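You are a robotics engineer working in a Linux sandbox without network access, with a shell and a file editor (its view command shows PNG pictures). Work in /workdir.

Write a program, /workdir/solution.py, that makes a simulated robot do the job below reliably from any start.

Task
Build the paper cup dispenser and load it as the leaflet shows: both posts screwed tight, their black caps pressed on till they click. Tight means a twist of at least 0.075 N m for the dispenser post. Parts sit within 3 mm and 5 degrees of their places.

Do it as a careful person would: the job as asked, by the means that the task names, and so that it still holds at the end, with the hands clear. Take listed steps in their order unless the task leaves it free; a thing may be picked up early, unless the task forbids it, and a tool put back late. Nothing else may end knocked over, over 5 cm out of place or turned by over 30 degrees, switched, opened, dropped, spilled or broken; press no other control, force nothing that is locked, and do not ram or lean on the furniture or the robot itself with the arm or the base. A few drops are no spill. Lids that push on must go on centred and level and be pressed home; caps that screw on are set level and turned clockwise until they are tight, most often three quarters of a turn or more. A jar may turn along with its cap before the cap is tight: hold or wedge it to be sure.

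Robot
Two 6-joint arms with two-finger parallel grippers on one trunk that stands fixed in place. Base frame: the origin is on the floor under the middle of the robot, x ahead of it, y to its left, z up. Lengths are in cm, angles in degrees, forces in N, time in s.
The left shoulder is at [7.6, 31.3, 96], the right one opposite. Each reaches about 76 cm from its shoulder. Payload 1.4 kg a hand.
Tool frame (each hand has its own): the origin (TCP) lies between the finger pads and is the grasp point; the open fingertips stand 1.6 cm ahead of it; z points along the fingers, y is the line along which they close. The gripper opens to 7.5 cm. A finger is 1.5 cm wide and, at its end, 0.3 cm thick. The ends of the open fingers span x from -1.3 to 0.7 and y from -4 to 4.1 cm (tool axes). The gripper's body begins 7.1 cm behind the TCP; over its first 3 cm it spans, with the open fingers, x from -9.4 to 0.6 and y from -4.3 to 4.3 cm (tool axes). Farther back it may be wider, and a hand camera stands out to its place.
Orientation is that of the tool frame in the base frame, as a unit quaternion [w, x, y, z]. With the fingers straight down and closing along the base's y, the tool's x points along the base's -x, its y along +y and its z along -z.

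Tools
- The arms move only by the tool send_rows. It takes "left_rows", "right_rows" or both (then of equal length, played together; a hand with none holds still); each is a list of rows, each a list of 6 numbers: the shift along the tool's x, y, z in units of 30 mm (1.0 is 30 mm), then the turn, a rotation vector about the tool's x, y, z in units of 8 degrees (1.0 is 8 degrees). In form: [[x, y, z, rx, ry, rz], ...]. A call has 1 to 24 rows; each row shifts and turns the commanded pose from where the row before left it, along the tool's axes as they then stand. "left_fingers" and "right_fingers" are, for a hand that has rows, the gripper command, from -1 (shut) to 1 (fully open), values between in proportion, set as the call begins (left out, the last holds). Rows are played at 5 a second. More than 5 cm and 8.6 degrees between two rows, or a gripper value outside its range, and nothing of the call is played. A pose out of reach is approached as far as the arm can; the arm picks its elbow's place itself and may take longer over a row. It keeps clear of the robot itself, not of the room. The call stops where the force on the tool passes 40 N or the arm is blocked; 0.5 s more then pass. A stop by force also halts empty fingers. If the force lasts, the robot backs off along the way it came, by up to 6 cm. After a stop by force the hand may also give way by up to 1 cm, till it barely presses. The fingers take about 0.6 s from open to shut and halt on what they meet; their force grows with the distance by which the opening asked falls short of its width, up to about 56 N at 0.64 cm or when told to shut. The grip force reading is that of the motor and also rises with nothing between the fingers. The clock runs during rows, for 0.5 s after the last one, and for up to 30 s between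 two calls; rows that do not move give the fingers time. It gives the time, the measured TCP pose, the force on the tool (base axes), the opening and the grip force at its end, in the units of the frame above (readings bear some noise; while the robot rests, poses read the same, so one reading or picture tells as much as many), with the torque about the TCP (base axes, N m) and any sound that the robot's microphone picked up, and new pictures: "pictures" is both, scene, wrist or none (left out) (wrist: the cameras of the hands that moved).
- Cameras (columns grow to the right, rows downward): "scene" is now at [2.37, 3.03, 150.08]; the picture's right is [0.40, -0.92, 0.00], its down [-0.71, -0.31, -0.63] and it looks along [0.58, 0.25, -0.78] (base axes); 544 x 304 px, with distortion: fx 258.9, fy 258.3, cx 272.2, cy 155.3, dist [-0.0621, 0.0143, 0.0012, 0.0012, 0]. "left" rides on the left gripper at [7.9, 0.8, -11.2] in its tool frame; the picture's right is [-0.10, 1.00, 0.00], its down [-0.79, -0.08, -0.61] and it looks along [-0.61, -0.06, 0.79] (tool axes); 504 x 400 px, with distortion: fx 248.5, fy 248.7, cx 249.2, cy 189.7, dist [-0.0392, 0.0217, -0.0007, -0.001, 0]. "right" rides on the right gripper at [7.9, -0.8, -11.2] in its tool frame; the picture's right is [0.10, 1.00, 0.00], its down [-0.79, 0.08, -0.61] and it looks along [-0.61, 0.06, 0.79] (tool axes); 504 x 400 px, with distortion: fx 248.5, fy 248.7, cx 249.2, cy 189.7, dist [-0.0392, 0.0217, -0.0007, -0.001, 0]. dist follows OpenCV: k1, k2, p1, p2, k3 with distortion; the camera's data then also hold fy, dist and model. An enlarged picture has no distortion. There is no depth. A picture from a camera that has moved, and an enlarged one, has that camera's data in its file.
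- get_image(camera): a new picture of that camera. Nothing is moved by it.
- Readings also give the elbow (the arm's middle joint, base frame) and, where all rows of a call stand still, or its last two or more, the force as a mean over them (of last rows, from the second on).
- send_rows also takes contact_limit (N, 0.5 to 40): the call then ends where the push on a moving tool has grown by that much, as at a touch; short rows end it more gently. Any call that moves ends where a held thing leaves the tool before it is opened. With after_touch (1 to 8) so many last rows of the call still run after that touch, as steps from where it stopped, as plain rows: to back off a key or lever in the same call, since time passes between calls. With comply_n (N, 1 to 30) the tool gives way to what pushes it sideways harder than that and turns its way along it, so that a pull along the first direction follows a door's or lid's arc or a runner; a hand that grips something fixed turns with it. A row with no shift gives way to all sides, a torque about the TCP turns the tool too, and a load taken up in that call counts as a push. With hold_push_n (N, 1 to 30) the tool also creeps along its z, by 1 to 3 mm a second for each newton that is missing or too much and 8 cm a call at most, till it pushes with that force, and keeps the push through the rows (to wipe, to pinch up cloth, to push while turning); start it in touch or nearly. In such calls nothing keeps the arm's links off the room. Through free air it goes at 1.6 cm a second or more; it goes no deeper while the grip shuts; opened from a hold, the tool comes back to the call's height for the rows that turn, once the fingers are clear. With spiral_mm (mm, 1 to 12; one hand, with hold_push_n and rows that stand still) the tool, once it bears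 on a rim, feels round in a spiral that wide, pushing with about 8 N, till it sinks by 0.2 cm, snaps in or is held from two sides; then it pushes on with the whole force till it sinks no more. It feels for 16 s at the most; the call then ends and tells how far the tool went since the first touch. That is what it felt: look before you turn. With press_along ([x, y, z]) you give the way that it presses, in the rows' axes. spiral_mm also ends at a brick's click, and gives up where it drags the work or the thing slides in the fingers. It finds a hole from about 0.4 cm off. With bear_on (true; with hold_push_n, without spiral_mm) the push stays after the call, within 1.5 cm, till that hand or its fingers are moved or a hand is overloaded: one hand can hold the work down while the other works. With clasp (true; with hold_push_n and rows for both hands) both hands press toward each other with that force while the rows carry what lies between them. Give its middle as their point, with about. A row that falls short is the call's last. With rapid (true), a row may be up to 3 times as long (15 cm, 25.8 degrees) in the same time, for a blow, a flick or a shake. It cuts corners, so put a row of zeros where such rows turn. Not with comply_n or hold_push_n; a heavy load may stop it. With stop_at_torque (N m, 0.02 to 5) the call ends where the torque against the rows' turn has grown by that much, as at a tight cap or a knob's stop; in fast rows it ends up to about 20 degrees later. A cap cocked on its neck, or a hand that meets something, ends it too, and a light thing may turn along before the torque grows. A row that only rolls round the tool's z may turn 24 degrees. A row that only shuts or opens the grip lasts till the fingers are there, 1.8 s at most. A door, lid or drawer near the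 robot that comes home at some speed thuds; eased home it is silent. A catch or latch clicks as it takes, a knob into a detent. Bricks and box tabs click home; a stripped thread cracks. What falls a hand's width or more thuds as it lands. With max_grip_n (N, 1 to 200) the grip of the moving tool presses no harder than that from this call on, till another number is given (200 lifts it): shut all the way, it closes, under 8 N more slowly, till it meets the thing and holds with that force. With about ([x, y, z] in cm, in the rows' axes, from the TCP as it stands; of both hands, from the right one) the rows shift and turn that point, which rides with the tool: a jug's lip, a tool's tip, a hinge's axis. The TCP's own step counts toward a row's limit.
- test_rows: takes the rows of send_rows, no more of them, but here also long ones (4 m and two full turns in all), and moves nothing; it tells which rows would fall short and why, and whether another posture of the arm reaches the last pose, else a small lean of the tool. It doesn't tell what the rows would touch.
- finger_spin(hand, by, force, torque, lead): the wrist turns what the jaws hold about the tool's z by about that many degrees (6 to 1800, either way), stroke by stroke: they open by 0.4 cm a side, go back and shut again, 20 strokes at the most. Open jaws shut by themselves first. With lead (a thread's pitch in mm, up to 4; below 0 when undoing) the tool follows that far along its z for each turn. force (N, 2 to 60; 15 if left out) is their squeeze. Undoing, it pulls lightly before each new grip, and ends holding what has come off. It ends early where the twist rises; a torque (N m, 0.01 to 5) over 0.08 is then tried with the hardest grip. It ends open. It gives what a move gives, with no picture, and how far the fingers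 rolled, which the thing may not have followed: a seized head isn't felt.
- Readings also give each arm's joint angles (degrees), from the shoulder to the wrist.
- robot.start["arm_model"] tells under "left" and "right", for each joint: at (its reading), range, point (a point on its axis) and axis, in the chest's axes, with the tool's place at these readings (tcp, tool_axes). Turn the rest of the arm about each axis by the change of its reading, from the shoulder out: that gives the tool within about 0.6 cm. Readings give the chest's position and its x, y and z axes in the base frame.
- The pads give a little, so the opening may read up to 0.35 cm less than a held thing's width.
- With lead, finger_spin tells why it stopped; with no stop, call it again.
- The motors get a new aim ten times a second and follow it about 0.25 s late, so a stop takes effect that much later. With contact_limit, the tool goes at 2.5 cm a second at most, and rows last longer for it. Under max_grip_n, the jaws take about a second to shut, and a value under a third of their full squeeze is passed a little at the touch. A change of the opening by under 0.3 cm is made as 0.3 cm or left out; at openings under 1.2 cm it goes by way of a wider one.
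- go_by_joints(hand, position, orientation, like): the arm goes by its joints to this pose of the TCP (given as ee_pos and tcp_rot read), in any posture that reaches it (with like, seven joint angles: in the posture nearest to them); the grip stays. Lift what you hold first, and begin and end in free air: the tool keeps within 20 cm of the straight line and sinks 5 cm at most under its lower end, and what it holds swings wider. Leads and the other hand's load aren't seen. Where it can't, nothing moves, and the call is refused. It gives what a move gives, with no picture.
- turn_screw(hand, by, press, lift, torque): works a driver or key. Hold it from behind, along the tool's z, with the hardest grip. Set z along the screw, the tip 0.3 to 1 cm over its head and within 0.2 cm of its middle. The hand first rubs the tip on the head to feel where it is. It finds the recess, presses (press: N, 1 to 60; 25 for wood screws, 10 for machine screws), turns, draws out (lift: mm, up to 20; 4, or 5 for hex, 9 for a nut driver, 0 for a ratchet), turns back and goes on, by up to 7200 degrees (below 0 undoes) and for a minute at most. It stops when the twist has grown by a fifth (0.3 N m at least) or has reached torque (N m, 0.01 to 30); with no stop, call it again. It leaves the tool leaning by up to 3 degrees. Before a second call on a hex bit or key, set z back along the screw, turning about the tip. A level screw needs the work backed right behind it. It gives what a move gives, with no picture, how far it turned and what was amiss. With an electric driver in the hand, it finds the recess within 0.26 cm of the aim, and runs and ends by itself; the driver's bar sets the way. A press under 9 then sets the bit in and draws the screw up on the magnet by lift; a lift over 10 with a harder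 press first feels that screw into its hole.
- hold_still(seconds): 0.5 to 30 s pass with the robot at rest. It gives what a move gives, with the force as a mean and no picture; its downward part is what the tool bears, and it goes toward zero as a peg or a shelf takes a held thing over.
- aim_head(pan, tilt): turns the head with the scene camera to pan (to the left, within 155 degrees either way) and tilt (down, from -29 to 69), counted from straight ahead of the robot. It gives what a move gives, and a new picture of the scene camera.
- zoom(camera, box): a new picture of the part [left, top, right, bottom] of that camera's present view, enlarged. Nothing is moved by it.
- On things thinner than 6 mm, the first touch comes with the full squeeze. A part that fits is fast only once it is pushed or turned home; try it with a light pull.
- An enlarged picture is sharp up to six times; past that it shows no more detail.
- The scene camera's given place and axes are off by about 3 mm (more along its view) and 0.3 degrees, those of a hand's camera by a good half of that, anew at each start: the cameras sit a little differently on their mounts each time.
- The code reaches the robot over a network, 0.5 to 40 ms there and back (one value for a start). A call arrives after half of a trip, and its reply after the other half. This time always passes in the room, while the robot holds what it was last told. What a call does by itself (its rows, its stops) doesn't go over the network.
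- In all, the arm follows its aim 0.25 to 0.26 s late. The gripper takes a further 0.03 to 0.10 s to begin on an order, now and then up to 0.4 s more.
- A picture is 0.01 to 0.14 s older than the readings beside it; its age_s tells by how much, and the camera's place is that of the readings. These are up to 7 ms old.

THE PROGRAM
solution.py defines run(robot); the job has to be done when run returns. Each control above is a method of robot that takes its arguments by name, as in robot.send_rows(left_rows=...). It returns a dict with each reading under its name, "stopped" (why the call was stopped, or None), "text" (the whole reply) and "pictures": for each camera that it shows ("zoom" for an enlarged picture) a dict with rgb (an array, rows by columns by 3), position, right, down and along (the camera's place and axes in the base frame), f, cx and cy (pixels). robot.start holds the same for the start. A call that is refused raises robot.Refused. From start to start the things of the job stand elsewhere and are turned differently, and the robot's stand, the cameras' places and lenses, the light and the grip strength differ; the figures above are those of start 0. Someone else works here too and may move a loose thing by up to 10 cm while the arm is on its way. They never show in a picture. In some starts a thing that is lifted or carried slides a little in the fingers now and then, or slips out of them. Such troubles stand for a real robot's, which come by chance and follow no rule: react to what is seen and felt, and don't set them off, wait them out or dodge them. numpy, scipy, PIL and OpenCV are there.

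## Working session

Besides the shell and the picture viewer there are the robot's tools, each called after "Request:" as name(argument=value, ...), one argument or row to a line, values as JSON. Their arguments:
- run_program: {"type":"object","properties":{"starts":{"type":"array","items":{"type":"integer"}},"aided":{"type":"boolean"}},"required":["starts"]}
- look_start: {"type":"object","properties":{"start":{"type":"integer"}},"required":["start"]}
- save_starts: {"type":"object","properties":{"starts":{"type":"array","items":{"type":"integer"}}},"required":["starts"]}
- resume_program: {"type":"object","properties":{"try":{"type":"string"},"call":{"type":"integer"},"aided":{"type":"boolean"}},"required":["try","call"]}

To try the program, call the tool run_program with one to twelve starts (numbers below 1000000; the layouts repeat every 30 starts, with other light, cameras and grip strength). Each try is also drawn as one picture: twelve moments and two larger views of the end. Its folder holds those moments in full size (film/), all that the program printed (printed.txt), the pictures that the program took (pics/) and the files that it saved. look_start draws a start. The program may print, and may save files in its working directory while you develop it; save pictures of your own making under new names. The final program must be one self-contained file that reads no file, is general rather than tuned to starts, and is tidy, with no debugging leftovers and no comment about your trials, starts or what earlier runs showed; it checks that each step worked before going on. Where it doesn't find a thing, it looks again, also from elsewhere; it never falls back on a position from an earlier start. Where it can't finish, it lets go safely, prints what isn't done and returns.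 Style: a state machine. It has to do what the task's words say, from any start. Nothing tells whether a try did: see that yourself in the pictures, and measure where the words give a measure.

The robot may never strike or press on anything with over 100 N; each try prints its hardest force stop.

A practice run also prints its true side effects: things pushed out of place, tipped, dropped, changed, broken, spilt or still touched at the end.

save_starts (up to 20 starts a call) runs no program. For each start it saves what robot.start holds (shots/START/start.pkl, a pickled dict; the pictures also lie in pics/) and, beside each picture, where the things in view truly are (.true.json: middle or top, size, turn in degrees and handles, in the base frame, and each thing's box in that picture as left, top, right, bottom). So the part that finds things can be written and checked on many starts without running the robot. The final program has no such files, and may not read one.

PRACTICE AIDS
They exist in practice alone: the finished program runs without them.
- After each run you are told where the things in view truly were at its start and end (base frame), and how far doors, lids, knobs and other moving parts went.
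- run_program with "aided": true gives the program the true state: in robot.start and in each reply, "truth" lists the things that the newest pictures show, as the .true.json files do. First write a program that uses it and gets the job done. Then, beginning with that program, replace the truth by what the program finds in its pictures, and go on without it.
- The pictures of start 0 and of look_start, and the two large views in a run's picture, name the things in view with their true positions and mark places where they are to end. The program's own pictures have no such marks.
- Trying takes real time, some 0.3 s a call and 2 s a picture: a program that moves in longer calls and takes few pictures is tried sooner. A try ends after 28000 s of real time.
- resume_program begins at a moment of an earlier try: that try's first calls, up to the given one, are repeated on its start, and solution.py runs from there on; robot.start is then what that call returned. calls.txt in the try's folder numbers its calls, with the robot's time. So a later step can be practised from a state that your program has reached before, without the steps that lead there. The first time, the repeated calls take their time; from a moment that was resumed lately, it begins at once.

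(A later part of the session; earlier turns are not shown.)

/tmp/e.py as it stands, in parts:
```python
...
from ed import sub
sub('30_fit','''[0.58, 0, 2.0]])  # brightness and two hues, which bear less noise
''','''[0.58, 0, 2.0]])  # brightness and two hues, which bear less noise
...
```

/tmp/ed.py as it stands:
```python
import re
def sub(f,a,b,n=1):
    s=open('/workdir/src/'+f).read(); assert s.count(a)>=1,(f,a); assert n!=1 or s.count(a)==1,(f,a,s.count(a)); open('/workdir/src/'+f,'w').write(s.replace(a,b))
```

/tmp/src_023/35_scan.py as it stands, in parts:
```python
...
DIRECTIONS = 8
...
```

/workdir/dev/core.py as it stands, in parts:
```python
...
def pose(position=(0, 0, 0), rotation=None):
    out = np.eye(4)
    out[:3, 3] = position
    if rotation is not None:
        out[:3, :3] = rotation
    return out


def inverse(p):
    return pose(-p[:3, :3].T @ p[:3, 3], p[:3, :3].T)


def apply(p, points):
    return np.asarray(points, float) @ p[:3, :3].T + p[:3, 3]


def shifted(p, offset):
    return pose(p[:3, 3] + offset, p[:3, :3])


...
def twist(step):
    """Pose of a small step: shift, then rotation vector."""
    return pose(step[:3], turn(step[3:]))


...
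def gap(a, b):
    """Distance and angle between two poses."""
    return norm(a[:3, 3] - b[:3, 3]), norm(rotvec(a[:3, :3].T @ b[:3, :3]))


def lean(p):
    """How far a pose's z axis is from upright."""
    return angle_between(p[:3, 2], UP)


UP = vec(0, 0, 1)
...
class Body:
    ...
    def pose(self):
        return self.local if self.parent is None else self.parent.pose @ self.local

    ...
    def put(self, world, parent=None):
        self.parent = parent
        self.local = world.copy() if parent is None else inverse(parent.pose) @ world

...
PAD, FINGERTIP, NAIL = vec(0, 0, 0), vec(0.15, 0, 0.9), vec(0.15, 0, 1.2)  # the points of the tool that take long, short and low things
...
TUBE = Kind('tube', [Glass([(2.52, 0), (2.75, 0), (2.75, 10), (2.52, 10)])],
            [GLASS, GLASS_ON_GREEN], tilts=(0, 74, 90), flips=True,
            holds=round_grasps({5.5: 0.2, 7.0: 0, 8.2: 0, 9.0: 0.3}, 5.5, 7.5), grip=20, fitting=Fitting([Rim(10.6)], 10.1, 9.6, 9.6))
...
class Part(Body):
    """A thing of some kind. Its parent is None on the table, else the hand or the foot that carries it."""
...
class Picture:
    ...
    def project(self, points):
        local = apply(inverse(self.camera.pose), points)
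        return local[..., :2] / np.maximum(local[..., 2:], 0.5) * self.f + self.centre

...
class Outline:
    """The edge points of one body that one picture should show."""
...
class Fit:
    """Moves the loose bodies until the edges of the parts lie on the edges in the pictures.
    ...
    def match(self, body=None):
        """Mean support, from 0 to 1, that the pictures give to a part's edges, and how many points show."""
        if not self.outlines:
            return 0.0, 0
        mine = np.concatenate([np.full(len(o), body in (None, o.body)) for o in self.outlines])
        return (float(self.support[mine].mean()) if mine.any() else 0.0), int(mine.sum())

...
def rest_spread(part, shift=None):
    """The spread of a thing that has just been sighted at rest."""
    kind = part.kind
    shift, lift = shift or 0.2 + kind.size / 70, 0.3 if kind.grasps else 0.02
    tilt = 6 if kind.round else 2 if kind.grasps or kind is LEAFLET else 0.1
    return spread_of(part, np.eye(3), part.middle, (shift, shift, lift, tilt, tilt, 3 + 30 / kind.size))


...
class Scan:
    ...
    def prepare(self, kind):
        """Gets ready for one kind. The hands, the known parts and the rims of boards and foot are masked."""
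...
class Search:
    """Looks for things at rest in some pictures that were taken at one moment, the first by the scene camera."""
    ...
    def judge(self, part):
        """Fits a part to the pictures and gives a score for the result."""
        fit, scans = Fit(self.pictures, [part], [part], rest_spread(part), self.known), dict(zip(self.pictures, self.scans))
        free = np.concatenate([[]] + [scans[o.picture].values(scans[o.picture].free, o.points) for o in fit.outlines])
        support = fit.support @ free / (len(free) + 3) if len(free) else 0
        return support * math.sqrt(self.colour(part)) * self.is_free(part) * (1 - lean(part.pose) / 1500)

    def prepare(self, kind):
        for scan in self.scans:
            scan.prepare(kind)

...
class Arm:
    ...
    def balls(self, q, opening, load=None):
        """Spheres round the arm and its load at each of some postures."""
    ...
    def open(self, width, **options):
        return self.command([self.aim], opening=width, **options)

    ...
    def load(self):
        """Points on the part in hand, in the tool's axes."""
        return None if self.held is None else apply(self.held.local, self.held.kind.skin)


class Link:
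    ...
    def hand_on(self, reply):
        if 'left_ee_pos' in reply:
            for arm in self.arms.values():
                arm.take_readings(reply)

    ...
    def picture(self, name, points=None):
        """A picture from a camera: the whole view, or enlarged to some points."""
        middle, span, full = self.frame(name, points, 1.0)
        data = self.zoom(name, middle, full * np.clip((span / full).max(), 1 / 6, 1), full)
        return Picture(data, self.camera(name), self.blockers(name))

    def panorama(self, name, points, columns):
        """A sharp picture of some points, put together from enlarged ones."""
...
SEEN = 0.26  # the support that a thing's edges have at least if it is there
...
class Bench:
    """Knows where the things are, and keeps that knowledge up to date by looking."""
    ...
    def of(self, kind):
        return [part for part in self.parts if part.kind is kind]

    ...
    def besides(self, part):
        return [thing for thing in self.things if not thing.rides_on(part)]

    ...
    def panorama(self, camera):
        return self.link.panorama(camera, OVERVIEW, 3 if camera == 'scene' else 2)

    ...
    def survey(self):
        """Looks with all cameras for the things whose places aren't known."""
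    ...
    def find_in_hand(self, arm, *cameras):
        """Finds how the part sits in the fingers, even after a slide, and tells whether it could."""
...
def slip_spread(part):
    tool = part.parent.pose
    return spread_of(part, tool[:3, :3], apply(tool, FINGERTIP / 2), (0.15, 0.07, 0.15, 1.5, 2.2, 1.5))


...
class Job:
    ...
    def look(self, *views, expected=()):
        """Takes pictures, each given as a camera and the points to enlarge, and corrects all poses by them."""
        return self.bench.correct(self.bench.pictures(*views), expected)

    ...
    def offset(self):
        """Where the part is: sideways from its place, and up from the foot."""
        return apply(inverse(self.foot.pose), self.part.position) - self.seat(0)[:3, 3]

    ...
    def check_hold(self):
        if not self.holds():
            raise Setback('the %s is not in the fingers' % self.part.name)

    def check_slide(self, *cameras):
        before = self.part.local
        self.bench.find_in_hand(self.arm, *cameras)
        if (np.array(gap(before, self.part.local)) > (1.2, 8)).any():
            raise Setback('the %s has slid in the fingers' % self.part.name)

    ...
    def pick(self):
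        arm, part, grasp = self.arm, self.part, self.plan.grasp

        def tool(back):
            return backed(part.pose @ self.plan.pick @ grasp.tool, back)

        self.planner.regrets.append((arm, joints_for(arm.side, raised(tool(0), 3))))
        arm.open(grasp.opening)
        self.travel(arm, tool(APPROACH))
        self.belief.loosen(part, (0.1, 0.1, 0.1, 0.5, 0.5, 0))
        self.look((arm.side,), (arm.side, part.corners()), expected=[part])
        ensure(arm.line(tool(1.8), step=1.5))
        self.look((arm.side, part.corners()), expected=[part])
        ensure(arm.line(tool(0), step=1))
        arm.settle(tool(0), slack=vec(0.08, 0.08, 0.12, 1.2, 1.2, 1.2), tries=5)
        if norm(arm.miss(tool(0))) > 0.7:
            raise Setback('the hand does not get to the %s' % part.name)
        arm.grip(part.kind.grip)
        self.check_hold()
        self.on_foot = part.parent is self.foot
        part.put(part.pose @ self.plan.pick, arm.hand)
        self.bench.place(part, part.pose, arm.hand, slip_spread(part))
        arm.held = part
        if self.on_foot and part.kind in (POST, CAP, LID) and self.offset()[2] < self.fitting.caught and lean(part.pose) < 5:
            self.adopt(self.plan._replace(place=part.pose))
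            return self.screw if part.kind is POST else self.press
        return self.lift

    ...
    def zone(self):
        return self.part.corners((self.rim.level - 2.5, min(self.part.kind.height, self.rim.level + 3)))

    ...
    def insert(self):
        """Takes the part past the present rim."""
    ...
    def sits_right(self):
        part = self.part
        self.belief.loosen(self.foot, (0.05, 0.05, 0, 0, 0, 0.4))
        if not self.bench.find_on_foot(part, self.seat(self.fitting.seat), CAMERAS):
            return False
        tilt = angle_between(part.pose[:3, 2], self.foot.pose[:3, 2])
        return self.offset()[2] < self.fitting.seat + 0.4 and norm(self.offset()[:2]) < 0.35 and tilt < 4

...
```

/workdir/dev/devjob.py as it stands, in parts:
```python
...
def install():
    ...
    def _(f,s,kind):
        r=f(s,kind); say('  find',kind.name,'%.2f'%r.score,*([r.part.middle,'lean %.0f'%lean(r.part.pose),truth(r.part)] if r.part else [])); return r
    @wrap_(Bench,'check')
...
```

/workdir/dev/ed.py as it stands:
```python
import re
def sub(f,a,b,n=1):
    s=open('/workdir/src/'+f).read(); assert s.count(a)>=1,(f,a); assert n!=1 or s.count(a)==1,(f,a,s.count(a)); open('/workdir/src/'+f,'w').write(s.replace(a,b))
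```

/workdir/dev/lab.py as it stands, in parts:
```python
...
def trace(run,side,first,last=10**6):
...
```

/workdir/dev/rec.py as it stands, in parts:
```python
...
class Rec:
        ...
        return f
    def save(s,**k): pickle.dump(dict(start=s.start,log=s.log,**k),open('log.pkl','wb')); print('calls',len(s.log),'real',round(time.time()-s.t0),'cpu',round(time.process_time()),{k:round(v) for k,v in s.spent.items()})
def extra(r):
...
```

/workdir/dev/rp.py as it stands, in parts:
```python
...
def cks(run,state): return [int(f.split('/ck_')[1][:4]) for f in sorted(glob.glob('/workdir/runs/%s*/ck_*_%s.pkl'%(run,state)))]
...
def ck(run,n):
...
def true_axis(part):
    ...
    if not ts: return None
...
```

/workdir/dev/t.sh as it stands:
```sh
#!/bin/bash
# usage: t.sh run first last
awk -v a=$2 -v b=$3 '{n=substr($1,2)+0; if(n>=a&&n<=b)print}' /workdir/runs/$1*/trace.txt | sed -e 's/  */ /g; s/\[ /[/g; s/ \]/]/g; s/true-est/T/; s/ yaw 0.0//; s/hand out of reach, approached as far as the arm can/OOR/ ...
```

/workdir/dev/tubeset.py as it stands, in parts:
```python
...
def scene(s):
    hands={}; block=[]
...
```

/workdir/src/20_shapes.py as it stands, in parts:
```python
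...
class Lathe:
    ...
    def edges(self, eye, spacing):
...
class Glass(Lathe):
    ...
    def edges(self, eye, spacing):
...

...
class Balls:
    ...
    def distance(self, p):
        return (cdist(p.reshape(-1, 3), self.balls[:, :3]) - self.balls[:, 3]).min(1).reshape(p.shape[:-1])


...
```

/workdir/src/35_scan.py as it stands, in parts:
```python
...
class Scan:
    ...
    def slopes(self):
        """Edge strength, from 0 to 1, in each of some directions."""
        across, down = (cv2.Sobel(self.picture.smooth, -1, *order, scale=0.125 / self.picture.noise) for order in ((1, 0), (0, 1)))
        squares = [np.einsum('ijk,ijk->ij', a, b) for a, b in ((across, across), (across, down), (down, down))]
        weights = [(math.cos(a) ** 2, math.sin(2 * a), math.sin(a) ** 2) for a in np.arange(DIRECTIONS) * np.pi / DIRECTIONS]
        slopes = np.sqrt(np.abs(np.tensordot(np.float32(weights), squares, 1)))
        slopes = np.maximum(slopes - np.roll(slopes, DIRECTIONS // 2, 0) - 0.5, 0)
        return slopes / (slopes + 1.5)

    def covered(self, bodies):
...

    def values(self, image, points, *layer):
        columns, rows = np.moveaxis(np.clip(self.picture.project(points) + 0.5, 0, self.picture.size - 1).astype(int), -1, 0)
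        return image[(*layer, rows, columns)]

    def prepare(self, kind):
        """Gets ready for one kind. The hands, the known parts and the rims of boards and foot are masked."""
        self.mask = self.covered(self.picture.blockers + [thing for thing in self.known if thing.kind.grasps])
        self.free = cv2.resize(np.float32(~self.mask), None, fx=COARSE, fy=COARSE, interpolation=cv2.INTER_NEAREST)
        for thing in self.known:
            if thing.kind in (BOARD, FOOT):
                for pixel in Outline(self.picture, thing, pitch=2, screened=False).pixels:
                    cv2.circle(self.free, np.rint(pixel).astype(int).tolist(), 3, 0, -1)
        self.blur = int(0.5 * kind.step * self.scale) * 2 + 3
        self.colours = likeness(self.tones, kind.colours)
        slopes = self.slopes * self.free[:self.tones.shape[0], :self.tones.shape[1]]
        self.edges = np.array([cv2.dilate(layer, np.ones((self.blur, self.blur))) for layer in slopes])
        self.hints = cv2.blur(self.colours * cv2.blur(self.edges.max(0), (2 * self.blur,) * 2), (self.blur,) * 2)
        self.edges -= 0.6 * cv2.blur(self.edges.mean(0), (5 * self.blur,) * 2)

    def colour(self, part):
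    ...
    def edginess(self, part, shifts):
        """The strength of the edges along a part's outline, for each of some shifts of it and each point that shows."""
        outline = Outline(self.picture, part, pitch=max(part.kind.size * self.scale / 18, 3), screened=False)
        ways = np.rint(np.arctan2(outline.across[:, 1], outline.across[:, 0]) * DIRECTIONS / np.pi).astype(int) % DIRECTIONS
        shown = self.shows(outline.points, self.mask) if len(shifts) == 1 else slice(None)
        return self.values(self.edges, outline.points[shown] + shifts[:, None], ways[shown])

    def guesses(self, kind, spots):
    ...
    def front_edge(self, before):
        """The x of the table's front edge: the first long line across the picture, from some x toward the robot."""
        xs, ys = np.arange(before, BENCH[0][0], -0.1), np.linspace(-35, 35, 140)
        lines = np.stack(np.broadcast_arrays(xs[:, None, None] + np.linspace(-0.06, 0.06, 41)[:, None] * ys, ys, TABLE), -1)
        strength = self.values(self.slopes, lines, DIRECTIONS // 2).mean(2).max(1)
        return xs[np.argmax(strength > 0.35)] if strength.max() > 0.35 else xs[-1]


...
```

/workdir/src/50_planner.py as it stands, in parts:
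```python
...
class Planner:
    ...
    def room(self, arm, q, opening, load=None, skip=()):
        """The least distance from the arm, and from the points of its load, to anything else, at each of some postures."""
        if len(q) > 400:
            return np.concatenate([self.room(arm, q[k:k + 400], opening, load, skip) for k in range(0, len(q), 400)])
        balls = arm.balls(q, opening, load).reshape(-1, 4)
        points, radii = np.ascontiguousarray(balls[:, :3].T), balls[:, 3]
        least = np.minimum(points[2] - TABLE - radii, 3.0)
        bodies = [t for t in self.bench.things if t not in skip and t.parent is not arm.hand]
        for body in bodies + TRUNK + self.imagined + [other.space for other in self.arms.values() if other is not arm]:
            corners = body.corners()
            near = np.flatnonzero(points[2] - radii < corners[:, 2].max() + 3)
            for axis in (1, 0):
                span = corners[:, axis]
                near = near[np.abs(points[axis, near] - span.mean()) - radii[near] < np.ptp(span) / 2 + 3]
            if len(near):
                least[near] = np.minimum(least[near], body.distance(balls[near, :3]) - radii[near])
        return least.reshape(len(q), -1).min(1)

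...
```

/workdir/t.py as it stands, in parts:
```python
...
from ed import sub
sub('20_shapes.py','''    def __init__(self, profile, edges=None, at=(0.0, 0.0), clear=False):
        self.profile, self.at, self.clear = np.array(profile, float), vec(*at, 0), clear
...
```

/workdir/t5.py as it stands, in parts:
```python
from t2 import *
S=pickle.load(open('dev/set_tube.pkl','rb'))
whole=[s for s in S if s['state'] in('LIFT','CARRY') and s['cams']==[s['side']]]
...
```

```bash
cd /workdir; sed -i "s/'30_fit'/'30_fit.py'/" /tmp/e.py; python /tmp/e.py; cat > t3.py <<'E'
import sys; sys.path.insert(0,'dev')
from tubeset import *
import core
tint=Outline.tinting
def err(T,U,h=10): return max(norm(apply(T,(0,0,z))-apply(U,(0,0,z))) for z in(0,h))
S=pickle.load(open('dev/set_tube.pkl','rb'))
res=collections.defaultdict(list)
for s in S:
    key=(s['state'],)+tuple('own' if c==s['side'] else 'scene' if c=='scene' else 'helper' for c in s['cams'])
    row=[]
    for mode in (0,1):
        Outline.tinting=tint if mode else Outline.contrast
        pics,things,part,hand=scene(s); T=part.pose
        f=Fit(pics,[part],[part],slip_spread(part),things); sup,c=f.match()
        per=[]; k=0
        for o in f.outlines: per.append(f.support[k:k+len(o)].mean()); k+=len(o)
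        row+=[sup,c,err(part.pose,T),min(per) if per else 0]
        # absent: shift 1.5cm sideways 
        part.put(shifted(T,hand.pose[:3,1]*1.6+hand.pose[:3,0]*1.0+UP*1.5),hand)
        f=Fit(pics,[part],[part],0.5*slip_spread(part),things); row+=[f.match()[0]]
    res[key].append(row)
for k,v in res.items():
    v=np.array(v); print(k,len(v))
    for m in(0,5): print('   sup',np.percentile(v[:,m],[0,10,50]),'n',np.percentile(v[:,m+1],[0,50]),'err',np.percentile(v[:,m+2],[50,90,100]),'minpic',np.percentile(v[:,m+3],[0,10,50]),'off',np.percentile(v[:,m+4],[50,90,100]))
E
OMP_NUM_THREADS=1 timeout 560 python t3.py
```

```text
('LIFT', 'own') 19
   sup [0.42 0.46 0.59] n [145. 169.] err [0.09 0.41 0.54] minpic [0.42 0.46 0.59] off [0.07 0.13 0.22]
   sup [0.43 0.46 0.55] n [143. 169.] err [0.1  0.42 0.68] minpic [0.43 0.46 0.55] off [0.04 0.06 0.07]
('CARRY', 'own') 23
   sup [0.35 0.4  0.48] n [123. 166.] err [0.21 0.43 0.6 ] minpic [0.35 0.4  0.48] off [0.11 0.18 0.33]
   sup [0.38 0.44 0.51] n [123. 165.] err [0.21 0.48 0.69] minpic [0.38 0.44 0.51] off [0.05 0.1  0.14]
('CARRY', 'own', 'scene') 35
   sup [0.33 0.38 0.46] n [118. 170.] err [0.16 0.29 0.61] minpic [0.27 0.31 0.38] off [0.11 0.19 0.3 ]
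   sup [0.33 0.39 0.45] n [120. 172.] err [0.16 0.35 0.7 ] minpic [0.23 0.3  0.38] off [0.04 0.07 0.14]
('CARRY', 'helper') 18
   sup [0.23 0.34 0.43] n [27.  41.5] err [0.14 0.29 0.49] minpic [0.23 0.34 0.43] off [0.15 0.21 0.28]
   sup [0.34 0.38 0.46] n [27. 42.] err [0.16 0.3  0.44] minpic [0.34 0.38 0.46] off [0.06 0.19 0.25]
('ALIGN', 'own', 'helper') 44
   sup [0.47 0.48 0.56] n [245.  305.5] err [0.08 0.33 0.64] minpic [0.42 0.45 0.52] off [0.1  0.16 0.18]
   sup [0.4  0.43 0.47] n [244. 304.] err [0.09 0.36 0.71] minpic [0.37 0.4  0.45] off [0.05 0.09 0.1 ]
('INSERT', 'own', 'helper') 17
   sup [0.5  0.54 0.57] n [129. 211.] err [0.11 0.19 0.23] minpic [0.38 0.45 0.53] off [0.1  0.17 0.19]
   sup [0.38 0.39 0.44] n [129. 210.] err [0.1  0.21 0.24] minpic [0.32 0.34 0.39] off [0.06 0.08 0.1 ]
('INSPECT', 'scene', 'own', 'helper') 18
   sup [0.38 0.39 0.44] n [278.  347.5] err [0.07 0.19 0.3 ] minpic [0.12 0.23 0.33] off [0.13 0.17 0.17]
   sup [0.38 0.39 0.41] n [276.  346.5] err [0.09 0.17 0.33] minpic [0.   0.12 0.31] off [0.06 0.09 0.1 ]
('CARRY', 'own', 'helper') 10
   sup [0.42 0.44 0.5 ] n [270. 322.] err [0.04 0.17 0.18] minpic [0.37 0.39 0.45] off [0.13 0.17 0.17]
   sup [0.34 0.41 0.48] n [269.  321.5] err [0.07 0.17 0.2 ] minpic [0.31 0.37 0.46] off [0.07 0.1  0.11]
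```

```bash
cd /workdir; cat > t3.py <<'E'
import sys; sys.path.insert(0,'dev')
from tubeset import *
import core
tint=Outline.tinting
S=pickle.load(open('dev/set_tube.pkl','rb'))
for st in ('INSERT','ALIGN'):
  rows=[]
  for s in S:
    if s['state']!=st or s['bad']: continue
    row=[]
    for mode in (0,1):
        Outline.tinting=tint if mode else Outline.contrast
        pics,things,part,hand=scene(s); T=part.pose
        f=Fit(pics,[part],[part],slip_spread(part),things); col=[t for t in things if t.name=='collar'][0]
        row+=[*apply(inverse(col.pose),part.position),lean(part.pose)]
    rows.append(row)
    if st=='INSERT': print(s['run'],s['n'],np.array(row))
  r=np.array(rows); d=r[:,4:]-r[:,:4]; print(st,'mean',r.mean(0),'sd',r.std(0),'diff',d.mean(0),d.std(0),np.abs(d).max(0))
E
OMP_NUM_THREADS=1 timeout 560 python t3.py
```

```text
023_start107 411 [ 0.09 -0.05  1.15  0.64  0.08 -0.06  1.15  0.81]
023_start110 888 [ 0.08 -0.01  1.51  2.45  0.09  0.    1.5   2.25]
023_start111 437 [0.11 0.03 1.31 1.62 0.12 0.05 1.29 1.91]
023_start91 480 [0.01 0.07 1.44 2.26 0.03 0.07 1.43 1.85]
025_start128 542 [-0.02  0.02  1.4   0.66 -0.03  0.02  1.42  0.75]
025_start143 409 [-0.18 -0.04  1.35  2.11 -0.18 -0.03  1.34  1.97]
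025_start144 471 [0.06 0.08 1.52 1.24 0.08 0.06 1.5  1.53]
025_start149 429 [-0.    0.03  1.56  1.2   0.03  0.04  1.54  0.89]
026_start133 451 [0.09 0.03 1.55 0.64 0.04 0.01 1.52 0.41]
026_start138 474 [-0.01 -0.06  1.56  1.43  0.   -0.07  1.54  1.4 ]
026_start173 504 [-0.14 -0.01  1.32  1.79 -0.11  0.01  1.29  1.59]
026_start179 485 [0.22 0.01 1.29 1.02 0.23 0.01 1.29 1.05]
027_start180 443 [-0.01 -0.02  1.58  1.5  -0.01 -0.01  1.56  1.08]
027_start183 438 [0.09 0.02 1.33 1.73 0.08 0.01 1.31 1.25]
027_start184 455 [0.08 0.08 1.69 1.06 0.07 0.08 1.66 0.98]
027_start185 449 [0.01 0.11 1.48 1.11 0.   0.12 1.47 0.71]
027_start191 474 [-0.16 -0.02  1.3   1.48 -0.16 -0.01  1.28  1.47]
INSERT mean [0.02 0.02 1.43 1.41 0.02 0.02 1.42 1.29] sd [0.1  0.05 0.14 0.53 0.1  0.05 0.13 0.5 ] diff [ 0.    0.   -0.01 -0.12] [0.02 0.01 0.01 0.24] [0.04 0.02 0.03 0.48]
ALIGN mean [-0.01  0.02  2.74  1.1  -0.01  0.03  2.74  1.08] sd [0.15 0.12 0.33 0.78 0.15 0.12 0.33 0.86] diff [ 0.    0.    0.   -0.02] [0.01 0.01 0.01 0.18] [0.03 0.02 0.02 0.52]
```

```bash
cd /workdir; cat > t3.py <<'E'
import sys; sys.path.insert(0,'dev')
from rp import *
import core
tint=Outline.tinting
runs=[d.split('/')[-1] for d in sorted(glob.glob('runs/02[2-7]_*'))][int(sys.argv[1])::2]
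for run in runs:
    try:
        n=cks(run,'review')[0]; j=ck(run,n); R=j.link.robot
        while R.L[R.n]['name']!='zoom': R.n+=1; j.link.hand_on(R.L[R.n-1]['reply'])
        pano=j.bench.panorama('scene')
    except Exception as e: print(run,'skip',repr(e)[:50]); continue
    b=j.bench; part=b.of(TUBE)[0]; s=Search([pano],b.things); s.known[:]=b.besides(part); s.prepare(TUBE); out=[]
    for mode in(0,1):
        Outline.tinting=tint if mode else Outline.contrast
        tw=Part(TUBE,part.pose); sc=s.judge(tw); f=Fit([pano],[tw],[tw],rest_spread(tw),s.known)
        off=[]
        for d in((3,0,0),(0,3,0),(-3,0,0),(0,-3,0)):
            t2=Part(TUBE,shifted(part.pose,d)); off.append(s.judge(t2))
        out.append('%.2f sup %.2f moved %.2f off %.2f'%(sc,f.match()[0],norm(tw.middle-part.middle),max(off)))
    print(run,part.middle,'lean %.0f'%lean(part.pose),*out,flush=True)
E
(OMP_NUM_THREADS=1 timeout 560 python t3.py 0 >o1.txt 2>&1 &  OMP_NUM_THREADS=1 timeout 560 python t3.py 1 > o2.txt 2>&1; wait); sort o1.txt o2.txt
```

```text
022_start62 skip IndexError('list index out of range')
022_start63 skip IndexError('list index out of range')
022_start64 skip IndexError('list index out of range')
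022_start65 skip IndexError('list index out of range')
022_start66 skip IndexError('list index out of range')
022_start68 skip IndexError('list index out of range')
022_start69 skip IndexError('list index out of range')
022_start70 skip IndexError('list index out of range')
022_start71 skip IndexError('list index out of range')
022_start78 skip IndexError('list index out of range')
022_start84 skip IndexError('list index out of range')
022_start89 skip IndexError('list index out of range')
023_start107 [61.88 24.56 77.87] lean 1 0.29 sup 0.39 moved 0.23 off 0.13 0.36 sup 0.49 moved 0.66 off 0.16
023_start110 [65.34 30.57 77.85] lean 0 0.32 sup 0.41 moved 0.49 off 0.14 0.38 sup 0.50 moved 0.70 off 0.18
023_start111 [53.85 28.16 78.72] lean 0 0.26 sup 0.45 moved 0.51 off 0.16 0.30 sup 0.46 moved 0.51 off 0.12
023_start91 [53.43 25.81 78.82] lean 1 0.27 sup 0.36 moved 0.16 off 0.13 0.31 sup 0.46 moved 0.33 off 0.14
024_start91 skip IndexError('list index out of range')
025_start128 [70.01 11.66 75.61] lean 89 0.25 sup 0.33 moved 0.52 off 0.10 0.33 sup 0.45 moved 0.65 off 0.13
025_start143 [51.7 18.6 78.8] lean 0 0.27 sup 0.49 moved 0.33 off 0.13 0.23 sup 0.44 moved 0.57 off 0.14
025_start144 [55.09 35.95 78.77] lean 1 0.31 sup 0.50 moved 0.10 off 0.12 0.25 sup 0.46 moved 0.33 off 0.09
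025_start149 [62.05 39.63 78.78] lean 1 0.29 sup 0.40 moved 0.47 off 0.17 0.36 sup 0.54 moved 0.47 off 0.16
026_start133 [64.97 34.5  77.91] lean 1 0.23 sup 0.31 moved 0.24 off 0.12 0.28 sup 0.36 moved 0.41 off 0.12
026_start138 [66.78 16.22 76.75] lean 75 0.32 sup 0.49 moved 0.54 off 0.16 0.27 sup 0.39 moved 0.59 off 0.14
026_start173 [51.3  18.67 78.8 ] lean 1 0.23 sup 0.40 moved 0.22 off 0.11 0.23 sup 0.44 moved 0.53 off 0.16
026_start179 [62.18 39.74 78.81] lean 1 0.30 sup 0.39 moved 0.38 off 0.15 0.35 sup 0.50 moved 0.45 off 0.18
027_start180 [68.97 39.77 78.23] lean 12 0.26 sup 0.31 moved 0.42 off 0.17 0.32 sup 0.39 moved 0.53 off 0.18
027_start182 [70.63 28.03 77.85] lean 1 0.28 sup 0.36 moved 0.35 off 0.19 0.29 sup 0.39 moved 0.57 off 0.14
027_start183 [64.89 16.4  78.21] lean 11 0.30 sup 0.42 moved 0.33 off 0.15 0.23 sup 0.32 moved 0.66 off 0.15
027_start184 [68.11 29.29 75.66] lean 90 0.32 sup 0.43 moved 0.45 off 0.12 0.34 sup 0.49 moved 0.71 off 0.14
027_start185 [63.67 32.54 77.94] lean 1 0.33 sup 0.42 moved 0.43 off 0.12 0.37 sup 0.49 moved 0.73 off 0.18
027_start191 [68.62 25.22 75.51] lean 89 0.31 sup 0.40 moved 0.45 off 0.11 0.36 sup 0.49 moved 0.71 off 0.19
027_start195 [70.35 21.17 78.28] lean 12 0.29 sup 0.36 moved 0.44 off 0.20 0.32 sup 0.42 moved 0.59 off 0.18
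027_start209 skip IndexError('list index out of range')
```

```bash
cd /workdir; cat > t3.py <<'E'
import sys; sys.path.insert(0,'dev')
from rp import *
import core,resource
runs=[d.split('/')[-1] for d in sorted(glob.glob('runs/02[3-7]_*'))][int(sys.argv[1])::2]
f0=Search.find; last={}
def find(s,k):
    r=f0(s,k); last[k]=r.score; return r
Search.find=find
for run in runs[int(sys.argv[2]):int(sys.argv[3])]:
    try:
        t0=time.time(); n=cks(run,'review')[0]; j=ck(run,1); R=j.link.robot
        while R.L[R.n]['name']!='zoom': R.n+=1; j.link.hand_on(R.L[R.n-1]['reply'])
        j.bench.survey()
    except Exception as e: print(run,'skip',repr(e)[:50]); continue
    b=j.bench; part=b.of(TUBE)[0]; c,t=true_axis(part)
    R.n=n
    while R.L[R.n]['name']!='zoom': R.n+=1
    j.link.hand_on([e['reply'] for e in R.L[:R.n] if 'left_ee_pos' in e['reply']][-1])
    pano=j.bench.panorama('scene')
    s=Search([pano],b.things); s.known[:]=b.besides(part); s.prepare(TUBE); tw=Part(TUBE,part.pose); sc=s.judge(tw)
    print(run,'score %.2f'%last[TUBE],'err',c-part.middle,'lean %.0f/%.0f'%(lean(part.pose),t),'check %.2f'%sc,tw.middle-part.middle,'missing',len(b.missing),'%.0fs'%(time.time()-t0),resource.getrusage(0).ru_maxrss//1000,flush=True)
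E
(OMP_NUM_THREADS=1 timeout 570 python t3.py 0 0 20 >o1.txt 2>&1 &  OMP_NUM_THREADS=1 timeout 570 python t3.py 1 0 20 > o2.txt 2>&1; wait); sort o1.txt o2.txt
```

```text
023_start107 score 0.33 err [ 0.02 -0.08  0.18] lean 0/0 check 0.36 [ 0.2   0.1  -0.28] missing 0 65s 572
023_start110 score 0.34 err [-0.01  0.04  0.19] lean 0/0 check 0.38 [ 0.21  0.19 -0.27] missing 0 61s 607
023_start111 score 0.25 err [-0.16 -0.12  0.11] lean 2/0 check 0.31 [ 0.03  0.01 -0.07] missing 0 73s 682
023_start91 score 0.28 err [ 0.27 -0.11 -0.01] lean 1/0 check 0.30 [ 0.13  0.08 -0.18] missing 0 68s 690
024_start91 skip IndexError('list index out of range')
025_start128 score 0.29 err [0.61 0.07 0.15] lean 90/90 check 0.34 [ 0.27  0.05 -0.22] missing 0 73s 728
025_start143 score 0.25 err [-0.08  0.45  0.07] lean 1/0 check 0.24 [ 0.25  0.14 -0.18] missing 0 84s 696
025_start144 score 0.25 err [-0.03  0.08  0.06] lean 0/0 check 0.27 [ 0.05  0.06 -0.14] missing 0 69s 731
025_start149 score 0.33 err [ 0.18 -0.16  0.1 ] lean 0/0 check 0.39 [ 0.1   0.15 -0.13] missing 0 65s 697
026_start133 score 0.27 err [-0.16 -0.3   0.12] lean 1/0 check 0.29 [ 0.23  0.03 -0.17] missing 0 68s 740
026_start138 score 0.26 err [-0.39  0.55  0.17] lean 75/76 check 0.28 [ 0.2   0.09 -0.24] missing 0 73s 736
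026_start173 score 0.26 err [0.42 0.37 0.05] lean 2/0 check 0.24 [ 0.14  0.1  -0.19] missing 0 77s 782
026_start179 score 0.32 err [-0.07 -0.32  0.12] lean 0/0 check 0.36 [ 0.07  0.14 -0.17] missing 0 67s 736
027_start180 score 0.29 err [ 0.14 -0.34  0.17] lean 11/11 check 0.32 [ 0.18  0.16 -0.22] missing 0 64s 782
027_start182 score 0.26 err [-0.41  0.11  0.14] lean 0/0 check 0.28 [ 0.23  0.13 -0.17] missing 0 64s 736
027_start183 score 0.29 err [0.14 0.22 0.18] lean 10/10 check 0.23 [ 0.22  0.08 -0.24] missing 0 75s 784
027_start184 score 0.27 err [ 0.19 -0.24  0.11] lean 90/90 check 0.34 [ 0.25  0.13 -0.26] missing 0 72s 765
```

```bash
cd /workdir; cat > /tmp/e.py <<'E'
import sys; sys.path.insert(0,'dev')
from ed import sub
sub('20_shapes.py','''        return (cdist(p.reshape(-1, 3), self.balls[:, :3]) - self.balls[:, 3]).min(1).reshape(p.shape[:-1])
''','''        batches = np.array_split(p.reshape(-1, 3), 1 + p.size // 6000)
        return np.concatenate([(cdist(batch, self.balls[:, :3]) - self.balls[:, 3]).min(1) for batch in batches]).reshape(p.shape[:-1])
''')
sub('35_scan.py','''        """Edge strength, from 0 to 1, in each of some directions."""
        across, down = (cv2.Sobel(self.picture.smooth, -1, *order, scale=0.125 / self.picture.noise) for order in ((1, 0), (0, 1)))
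        squares = [np.einsum('ijk,ijk->ij', a, b) for a, b in ((across, across), (across, down), (down, down))]
        weights = [(math.cos(a) ** 2, math.sin(2 * a), math.sin(a) ** 2) for a in np.arange(DIRECTIONS) * np.pi / DIRECTIONS]
        slopes = np.sqrt(np.abs(np.tensordot(np.float32(weights), squares, 1)))
        slopes = np.maximum(slopes - np.roll(slopes, DIRECTIONS // 2, 0) - 0.5, 0)
        return slopes / (slopes + 1.5)
''','''        """Edge strength, from 0 to 255, in each of some directions."""
        dx, dy = (cv2.Sobel(self.picture.smooth, -1, *order, scale=0.125 / self.picture.noise) for order in ((1, 0), (0, 1)))
        ways = [(math.cos(a), math.sin(a)) for a in np.arange(DIRECTIONS) * np.pi / DIRECTIONS]
        slopes = (np.maximum(norm(c * dx + s * dy, axis=2) - norm(c * dy - s * dx, axis=2) - 0.5, 0) for c, s in ways)
        return np.array([np.uint8(255 * slope / (slope + 1.5) + 0.5) for slope in slopes])
''')
sub('35_scan.py','''self.free = cv2.resize(np.float32(~self.mask), None''','''self.free = cv2.resize(np.uint8(~self.mask), None''')
sub('35_scan.py','''        self.hints = cv2.blur(self.colours * cv2.blur(self.edges.max(0), (2 * self.blur,) * 2), (self.blur,) * 2)
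        self.edges -= 0.6 * cv2.blur(self.edges.mean(0), (5 * self.blur,) * 2)
''','''        self.hints = cv2.blur(self.colours * cv2.blur(self.edges.max(0), (2 * self.blur,) * 2) / 255, (self.blur,) * 2)
        self.clutter = cv2.blur(self.edges.mean(0, np.float32), (5 * self.blur,) * 2)
''')
sub('35_scan.py','''        return self.values(self.edges, outline.points[shown] + shifts[:, None], ways[shown])
''','''        places = self.places(outline.points[shown] + shifts[:, None])
        return (self.edges[(ways[shown], *places)] - 0.6 * self.clutter[places]) / 255
''')
sub('35_scan.py','''    def values(self, image, points, *layer):
        columns, rows = np.moveaxis(np.clip(self.picture.project(points) + 0.5, 0, self.picture.size - 1).astype(int), -1, 0)
        return image[(*layer, rows, columns)]
''','''    def places(self, points):
        columns, rows = np.moveaxis(np.clip(self.picture.project(points) + 0.5, 0, self.picture.size - 1).astype(int), -1, 0)
        return rows, columns

    def values(self, image, points):
        return image[self.places(points)]
''')
sub('35_scan.py','''        strength = self.values(self.slopes, lines, DIRECTIONS // 2).mean(2).max(1)
''','''        strength = self.values(self.slopes[DIRECTIONS // 2], lines).mean(2).max(1) / 255
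''')
sub('50_planner.py','''        if len(q) > 400:
            return np.concatenate([self.room(arm, q[k:k + 400], opening, load, skip) for k in range(0, len(q), 400)])''','''        if len(q) > 150:
            return np.concatenate([self.room(arm, q[k:k + 150], opening, load, skip) for k in range(0, len(q), 150)])''')
E
python /tmp/e.py; sed -i "s/'cpu',round(time.process_time()),/'cpu',round(time.process_time()),'MB',__import__('resource').getrusage(0).ru_maxrss\/\/1000,/" dev/rec.py; time OMP_NUM_THREADS=1 python t4.py
```

```text
(12, 13)
(85, 85)
import (140, 233)
ck (156, 233)
[544. 307.] [504. 396.] [504. 396.] [1377.  585.] [961. 649.] [967. 649.] prepare (227, 233) (264, 263) board
front_edge (264, 264) (283, 338) 
judge (345, 345) (362, 362) blue plate
(376, 375)
real	1m6.065s
user	1m5.686s
sys	0m0.286s
```

```bash
cd /workdir; cat > dev/sups.py <<'E'
import re,glob,collections,numpy as np,sys
np.set_printoptions(precision=2,suppress=True,linewidth=170)
D=collections.defaultdict(list)
for d in sorted(glob.glob('/workdir/runs/%s*'%sys.argv[1])):
    try: L=open(d+'/trace.txt').read().split('\n')
    except: continue
    st=''
    for l in L:
        m=re.match(r'\[(\d+) \d+s\] ([A-Z_]+)\b',l)
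        if m and m[2]!='SETBACK': st=m[2]
        m=re.match(r'\[(\d+) \d+s\]\s+look (\[.*?\]) all \S+ ([a-z ]+) (\d\.\d\d)/(\d+)',l)
        if m and st in sys.argv[2:]: D[m[3],st].append((float(m[4]),int(m[5]),d[-12:].lstrip('/s')+':'+m[1]))
        m=re.match(r'\[(\d+) \d+s\]\s+best_of ([a-z ]+) (\d\.\d\d)',l)
        if m and 'B'+st in sys.argv[2:]: D[m[2],'B'+st].append((float(m[3]),0,d[-12:].lstrip('/s')+':'+m[1]))
for k,v in sorted(D.items()):
    v.sort(); print(k,len(v),np.percentile([x[0] for x in v],[5,50]),'minn',min(x[1] for x in v),' '.join('%.2f/%d@%s'%x for x in v[:4]).replace('_start','_'))
E
python dev/sups.py '02[3-7]' ALIGN INSERT BLIFT BCARRY BINSPECT
```

```text
('blue plate', 'ALIGN') 100 [0.65 0.74] minn 311 0.52/423@026_138:290 0.52/425@026_138:285 0.55/426@026_138:297 0.63/334@023_107:244
('blue plate', 'BCARRY') 33 [0.57 0.72] minn 0 0.41/0@026_138:282 0.55/0@027_185:258 0.59/0@027_182:292 0.59/0@027_195:249
('blue plate', 'BINSPECT') 19 [0.68 0.74] minn 0 0.66/0@027_180:326 0.68/0@026_138:354 0.68/0@027_182:351 0.71/0@027_195:326
('blue plate', 'BLIFT') 19 [0.7  0.77] minn 0 0.69/0@025_144:280 0.70/0@023_111:238 0.70/0@025_143:232 0.74/0@023_107:233
('blue plate', 'INSERT') 53 [0.66 0.74] minn 213 0.63/299@023_107:278 0.64/328@023_107:262 0.66/323@027_183:303 0.66/330@026_173:374
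('cap', 'ALIGN') 68 [0.59 0.66] minn 47 0.57/74@026_138:605 0.58/56@025_149:566 0.59/56@025_149:558 0.59/74@026_138:597
('cap', 'BCARRY') 45 [0.58 0.64] minn 0 0.56/0@025_149:542 0.57/0@026_138:586 0.58/0@026_138:578 0.60/0@026_179:596
('cap', 'BINSPECT') 30 [0.55 0.67] minn 0 0.53/0@026_173:751 0.54/0@023_110:1031 0.57/0@025_128:779 0.57/0@026_138:632
('cap', 'BLIFT') 33 [0.5  0.62] minn 0 0.48/0@026_173:671 0.49/0@026_138:575 0.50/0@023_111:535 0.53/0@023_110:1058
('cap', 'INSERT') 29 [0.56 0.63] minn 14 0.53/72@026_138:620 0.56/71@026_173:740 0.57/48@023_110:1099 0.57/56@025_149:581
('collar', 'ALIGN') 48 [0.56 0.62] minn 410 0.55/579@023_107:332 0.55/580@023_107:324 0.56/595@025_143:341 0.57/477@027_182:397
('collar', 'BCARRY') 30 [0.49 0.59] minn 0 0.46/0@027_180:358 0.46/0@027_191:369 0.52/0@026_138:386 0.53/0@026_133:364
('collar', 'BINSPECT') 19 [0.56 0.6 ] minn 0 0.54/0@023_107:346 0.56/0@027_180:390 0.56/0@027_182:412 0.57/0@025_128:409
('collar', 'BLIFT') 19 [0.55 0.61] minn 0 0.52/0@025_143:314 0.55/0@027_182:378 0.56/0@025_149:330 0.57/0@023_111:327
('collar', 'INSERT') 19 [0.59 0.62] minn 344 0.58/393@027_182:406 0.59/426@026_133:392 0.59/523@023_107:340 0.60/405@027_183:383
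('cups', 'ALIGN') 55 [0.42 0.53] minn 170 0.38/218@023_110:1179 0.41/208@023_110:1187 0.42/225@026_173:837 0.42/232@025_128:882
('cups', 'BCARRY') 20 [0.46 0.56] minn 0 0.43/0@026_173:786 0.46/0@027_184:704 0.50/0@026_133:731 0.51/0@026_173:778
('cups', 'BINSPECT') 13 [0.34 0.38] minn 0 0.33/0@023_107:773 0.34/0@023_110:1208 0.36/0@027_180:762 0.38/0@025_128:950
('cups', 'BLIFT') 14 [0.47 0.64] minn 0 0.44/0@025_144:57 0.48/0@027_180:686 0.51/0@026_173:776 0.55/0@023_107:705
('cups', 'INSERT') 26 [0.37 0.49] minn 111 0.33/184@023_110:1198 0.36/158@025_128:942 0.39/127@023_91:786 0.40/170@027_180:752
('lid', 'ALIGN') 30 [0.48 0.54] minn 327 0.46/351@025_128:984 0.48/327@023_107:814 0.48/337@026_138:912 0.49/327@023_107:806
('lid', 'BCARRY') 20 [0.42 0.53] minn 0 0.42/0@023_107:797 0.42/0@026_173:893 0.42/0@027_180:797 0.48/0@027_185:790
('lid', 'BINSPECT') 13 [0.54 0.58] minn 0 0.53/0@026_133:885 0.54/0@027_184:840 0.55/0@023_107:831 0.55/0@027_180:833
('lid', 'BLIFT') 13 [0.49 0.57] minn 0 0.48/0@026_173:891 0.49/0@023_107:795 0.51/0@025_128:973 0.51/0@027_185:788
('lid', 'INSERT') 13 [0.51 0.55] minn 313 0.51/333@027_184:832 0.51/338@025_128:1015 0.53/321@023_107:823 0.54/326@027_180:825
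('post', 'ALIGN') 95 [0.61 0.7 ] minn 137 0.59/143@025_128:171 0.59/187@027_180:175 0.60/185@027_180:167 0.60/216@026_173:254
('post', 'BCARRY') 62 [0.49 0.61] minn 0 0.45/0@027_180:164 0.47/0@027_182:172 0.49/0@026_179:58 0.49/0@026_179:66
('post', 'BINSPECT') 38 [0.52 0.59] minn 0 0.50/0@023_107:209 0.51/0@026_173:212 0.52/0@027_180:241 0.52/0@027_183:222
('post', 'BLIFT') 38 [0.55 0.66] minn 0 0.51/0@026_173:236 0.54/0@027_180:154 0.55/0@025_128:152 0.57/0@026_133:58
('post', 'INSERT') 38 [0.61 0.71] minn 164 0.60/164@025_128:191 0.60/214@026_173:262 0.61/238@027_183:187 0.62/188@027_180:185
('tube', 'ALIGN') 47 [0.28 0.42] minn 285 0.13/452@027_182:459 0.21/456@027_182:467 0.25/462@027_182:473 0.34/322@023_111:413
('tube', 'BCARRY') 35 [0.28 0.38] minn 0 0.24/0@027_195:474 0.25/0@027_182:456 0.29/0@027_195:485 0.31/0@026_133:425
('tube', 'BINSPECT') 23 [0.23 0.36] minn 0 0.18/0@025_128:487 0.23/0@027_182:494 0.26/0@025_128:491 0.27/0@027_182:502
('tube', 'BLIFT') 20 [0.34 0.44] minn 0 0.33/0@027_195:451 0.34/0@027_184:411 0.38/0@026_133:423 0.39/0@023_107:368
('tube', 'INSERT') 19 [0.31 0.46] minn 124 0.08/279@027_182:489 0.34/224@027_183:438 0.37/381@025_128:475 0.38/326@027_180:443
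('white plate', 'ALIGN') 40 [0.63 0.69] minn 350 0.58/382@027_180:497 0.59/379@027_180:490 0.63/397@026_133:525 0.64/394@026_133:530
('white plate', 'BCARRY') 24 [0.54 0.69] minn 0 0.53/0@026_133:514 0.53/0@027_180:487 0.58/0@027_180:479 0.61/0@026_133:522
('white plate', 'BINSPECT') 16 [0.53 0.62] minn 0 0.52/0@027_180:517 0.53/0@025_128:705 0.53/0@025_149:514 0.56/0@026_133:547
('white plate', 'BLIFT') 21 [0.62 0.74] minn 0 0.59/0@027_183:474 0.62/0@025_128:653 0.66/0@025_128:618 0.66/0@027_180:477
('white plate', 'INSERT') 18 [0.54 0.63] minn 138 0.49/320@027_180:508 0.55/367@025_128:697 0.56/369@026_133:539 0.57/407@026_173:568
```

```bash
cd /workdir; cat > /tmp/e.py <<'E'
import sys; sys.path.insert(0,'dev')
from ed import sub
sub('70_job.py','''        before = self.part.local
        self.bench.find_in_hand(self.arm, *cameras)
        if (np.array(gap(before, self.part.local)) > (1.2, 8)).any():
''','''        before = self.part.local
        if not self.bench.find_in_hand(self.arm, *cameras) or (np.array(gap(before, self.part.local)) > (1.2, 8)).any():
''')
sub('70_job.py','''        self.check_hold()
        return self.look(*[(camera, self.zone()) for camera in self.cameras])
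''','''        """Sees how the part stands to the present rim."""
        self.check_hold()
        if self.look(*[(camera, self.zone()) for camera in self.cameras]).match(self.part)[0] < SEEN:
            self.check_slide(*self.cameras[1:])
''')
E
python /tmp/e.py; python dev/sups.py '02[3-7]' CARRY; cat > t3.py <<'E'
import sys; sys.path.insert(0,'dev')
from rp import *
import core
runs=[d.split('/')[-1] for d in sorted(glob.glob('runs/02[3-7]_*'))][int(sys.argv[1])::2]
f0=Bench.best_of; last=[0]
def bo(*a): last[0]=f0(*a); return last[0]
Bench.best_of=bo
for run in runs:
    for n in cks(run,'inspect'):
        try: j=ck(run,n)
        except Exception as e: break
        if j.part.kind is not TUBE: continue
        r=j.sits_right(); print(run,n,r,'%.2f'%last[0],j.offset(),'%.1f'%lean(j.part.pose),true_axis(j.part),flush=True)
E
(OMP_NUM_THREADS=1 timeout 570 python t3.py 0 >o1.txt 2>&1 &  OMP_NUM_THREADS=1 timeout 570 python t3.py 1 > o2.txt 2>&1; wait); sort o1.txt o2.txt
```

```text
('blue plate', 'CARRY') 99 [0.44 0.75] minn 37 0.33/193@026_138:276 0.34/48@027_180:270 0.35/86@026_138:280 0.43/85@027_183:256
('cap', 'CARRY') 132 [0.   0.64] minn 0 0.00/0@023_107:564 0.00/0@023_107:634 0.00/0@023_110:1066 0.00/0@023_110:989
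('collar', 'CARRY') 87 [0.4  0.62] minn 15 0.31/15@027_184:358 0.35/60@027_185:359 0.39/88@023_107:321 0.40/68@025_144:375
('cups', 'CARRY') 59 [0.39 0.57] minn 32 0.32/39@023_110:1144 0.33/38@026_133:729 0.33/41@025_128:879 0.40/32@026_173:784
('lid', 'CARRY') 59 [0.43 0.54] minn 41 0.38/45@027_180:795 0.42/205@023_107:797 0.43/44@026_138:901 0.43/45@023_107:803
('post', 'CARRY') 179 [0.39 0.64] minn 8 0.19/8@025_128:160 0.22/42@026_179:64 0.34/35@026_133:175 0.36/42@025_143:157
('tube', 'CARRY') 93 [0.24 0.38] minn 24 0.13/46@027_182:454 0.19/33@025_128:444 0.22/48@027_180:425 0.22/313@027_182:452
('white plate', 'CARRY') 72 [0.49 0.68] minn 50 0.29/50@027_180:485 0.49/62@027_185:491 0.49/63@026_173:543 0.49/85@026_138:519
023_start107 416 True 0.38 [-0.14 -0.05  9.73] 0.4 (array([41.7,  3.3, 87.6]), 0)
023_start110 891 True 0.44 [-0.04 -0.1   9.75] 0.4 (array([49.6, 11.5, 87.6]), 0)
023_start111 441 True 0.42 [ 0.   -0.1   9.74] 0.3 (array([45.3,  7.7, 87.6]), 0)
023_start91 485 True 0.42 [ 0.01 -0.1   9.75] 0.4 (array([49.8,  6.4, 87.6]), 0)
025_start128 479 False 0.22 [-0.13  0.23 10.84] 1.5 (array([52.5,  2.5, 88.1]), 166)
025_start128 546 True 0.45 [-0.1  -0.09  9.72] 0.3 (array([52.8,  1.6, 87.6]), 180)
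025_start143 414 True 0.36 [0.05 0.02 9.73] 0.4 (array([42.5,  3.6, 87.6]), 0)
025_start144 474 True 0.37 [-0.06 -0.1   9.76] 0.4 (array([46.9, 12.9, 87.6]), 0)
025_start149 434 True 0.41 [-0.04 -0.09  9.74] 0.4 (array([50.6, 12.2, 87.6]), 0)
026_start133 456 True 0.45 [-0.13 -0.13  9.73] 0.2 (array([49.7,  2.8, 87.6]), 0)
026_start138 480 True 0.41 [-0.05 -0.05  9.72] 0.1 (array([47. , -5.7, 87.6]), 180)
026_start173 508 True 0.46 [-0.04 -0.05  9.74] 0.4 (array([42.6,  3.6, 87.6]), 0)
026_start179 490 True 0.44 [-0.06 -0.1   9.75] 0.3 (array([50.6, 12.1, 87.6]), 0)
027_start180 448 True 0.40 [-0.08 -0.14  9.73] 0.5 (array([54.9, 16.5, 87.6]), 0)
027_start182 491 False 0.05 [-0.26 -0.05 11.08] 1.9 (array([70.6, 14.9, 75.8]), 90)
027_start183 444 True 0.44 [-0.09 -0.12  9.71] 0.6 (array([50.3, -2.2, 87.6]), 0)
027_start184 460 True 0.39 [-0.01 -0.09  9.73] 0.3 (array([50.4,  7.6, 87.6]), 180)
027_start185 454 True 0.38 [ 0.11 -0.1   9.76] 0.5 (array([44.6,  3.4, 87.6]), 0)
027_start191 478 True 0.40 [-0.03 -0.13  9.73] 0.6 (array([48.5, 11.1, 87.6]), 180)
```

```bash
cd /workdir; cat > t3.py <<'E'
from t2 import *
S=pickle.load(open('dev/set_tube.pkl','rb'))
W=[s for s in S if s['state']=='LIFT'][int(sys.argv[1])::2]; rng=np.random.default_rng(1)
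for s in W:
    pics,things,part,hand=scene(s); Fit(pics,[part],[part],2*slip_spread(part),things); T=part.pose; out=[]
    for k in range(5):
        tool=hand.pose@pose(FINGERTIP/2); step=np.array([rng.uniform(-1.2,1.2),0,rng.uniform(-1.2,1.2),0,rng.uniform(-22,22),0])
        part.put(tool@twist(step)@inverse(tool)@T,hand); R=find(pics,things,part,hand); sc,U=max([(r[0]*(0.87 if i else 1),r[1]) for i,r in enumerate(R)],key=lambda r:r[0])
        out.append('%.2f/%.1f'%(sc,err(U,T)))
    print(s['run'],*out,flush=True)
E
(OMP_NUM_THREADS=1 timeout 570 python t3.py 0 >o1.txt 2>&1 &  OMP_NUM_THREADS=1 timeout 570 python t3.py 1 > o2.txt 2>&1; wait); sort o1.txt o2.txt; dev/t.sh 027_start183 455 480
```

```text
        ^^^^^^^^^^^^^^^^
        ^^^^^^^^^^^^^^^^
    from t2 import *
    from t2 import *
    old=Outline.strength
    old=Outline.strength
  File "/workdir/t2.py", line 5, in <module>
  File "/workdir/t2.py", line 5, in <module>
  File "/workdir/t3.py", line 1, in <module>
  File "/workdir/t3.py", line 1, in <module>
AttributeError: type object 'Outline' has no attribute 'strength'
AttributeError: type object 'Outline' has no attribute 'strength'
Traceback (most recent call last):
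Traceback (most recent call last):
[456 676s] check board 0.68 board 0.73 foot 0.52 lid 0.61 white plate 0.66 cups 0.51 cap 0.45 cap 0.41
[456 676s] LOOK_AHEAD
[456 676s] CHOOSE
[459 676s] best_of white plate 0.62 from first 0.10 0.3 T [0.31 0.32 -0.04] tilt 0 z0 1.6
[459 676s] look ['s6', 'l6', 'r5'] all 0.69 foot 0.72/12 moved [0. -0. -0.] 0.0 T [0.18 0.19 1.15] tilt 0 z0 0.0
[459 676s] PICK white plate right w 2.6 at [4.62 0. 1.1] tilt 49 cost 2.4 
[463 684s] look ['r1', 'r2'] all 0.72 white plate 0.78/493 moved [-0.06 0. 0.05] 0.2 T [0.37 0.27 -0.08] tilt 0 z0 1.6
[465 685s] look ['r1'] all 0.70 white plate 0.74/234 moved [-0.02 -0. -0.] 0.0 T [0.39 0.27 -0.08] tilt 0 z0 1.6
[471 691s] settle False miss [0.17 -0.01 0.23] lag [0.19 0.46 -0.15 -0.38 -0.01 -0.33]
[472 692s] LIFT opening 2.52
[474 693s] best_of white plate 0.59 from first 0.10 1.1 T [0.31 0.28 -0.12] tilt 0 z0 4.4
[474 693s] look ['r1'] all 0.62 white plate 0.60/230 moved [-0.03 -0.01 -0.01] 0.1 off [-26.19 8.39 4.55] lean 0.3 yaw 86.2 T [0.34 0.29 -0.11] tilt 0 z0 4.4
[474 693s] REDIRECT
[474 693s] SETBACK in redirect white plate no way to put the white plate down
[474 693s] RECOVER
[475 693s] best_of white plate 0.59 from first 0.00 0.0 T [0.34 0.29 -0.11] tilt 0 z0 4.4
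[475 693s] look ['r1'] all 0.62 white plate 0.60/230 moved [-0.01 0. 0.01] 0.0 off [-26.19 8.39 4.56] lean 0.3 yaw 86.2 T [0.34 0.29 -0.11] tilt 0 z0 4.4
[475 693s] REVIEW
```

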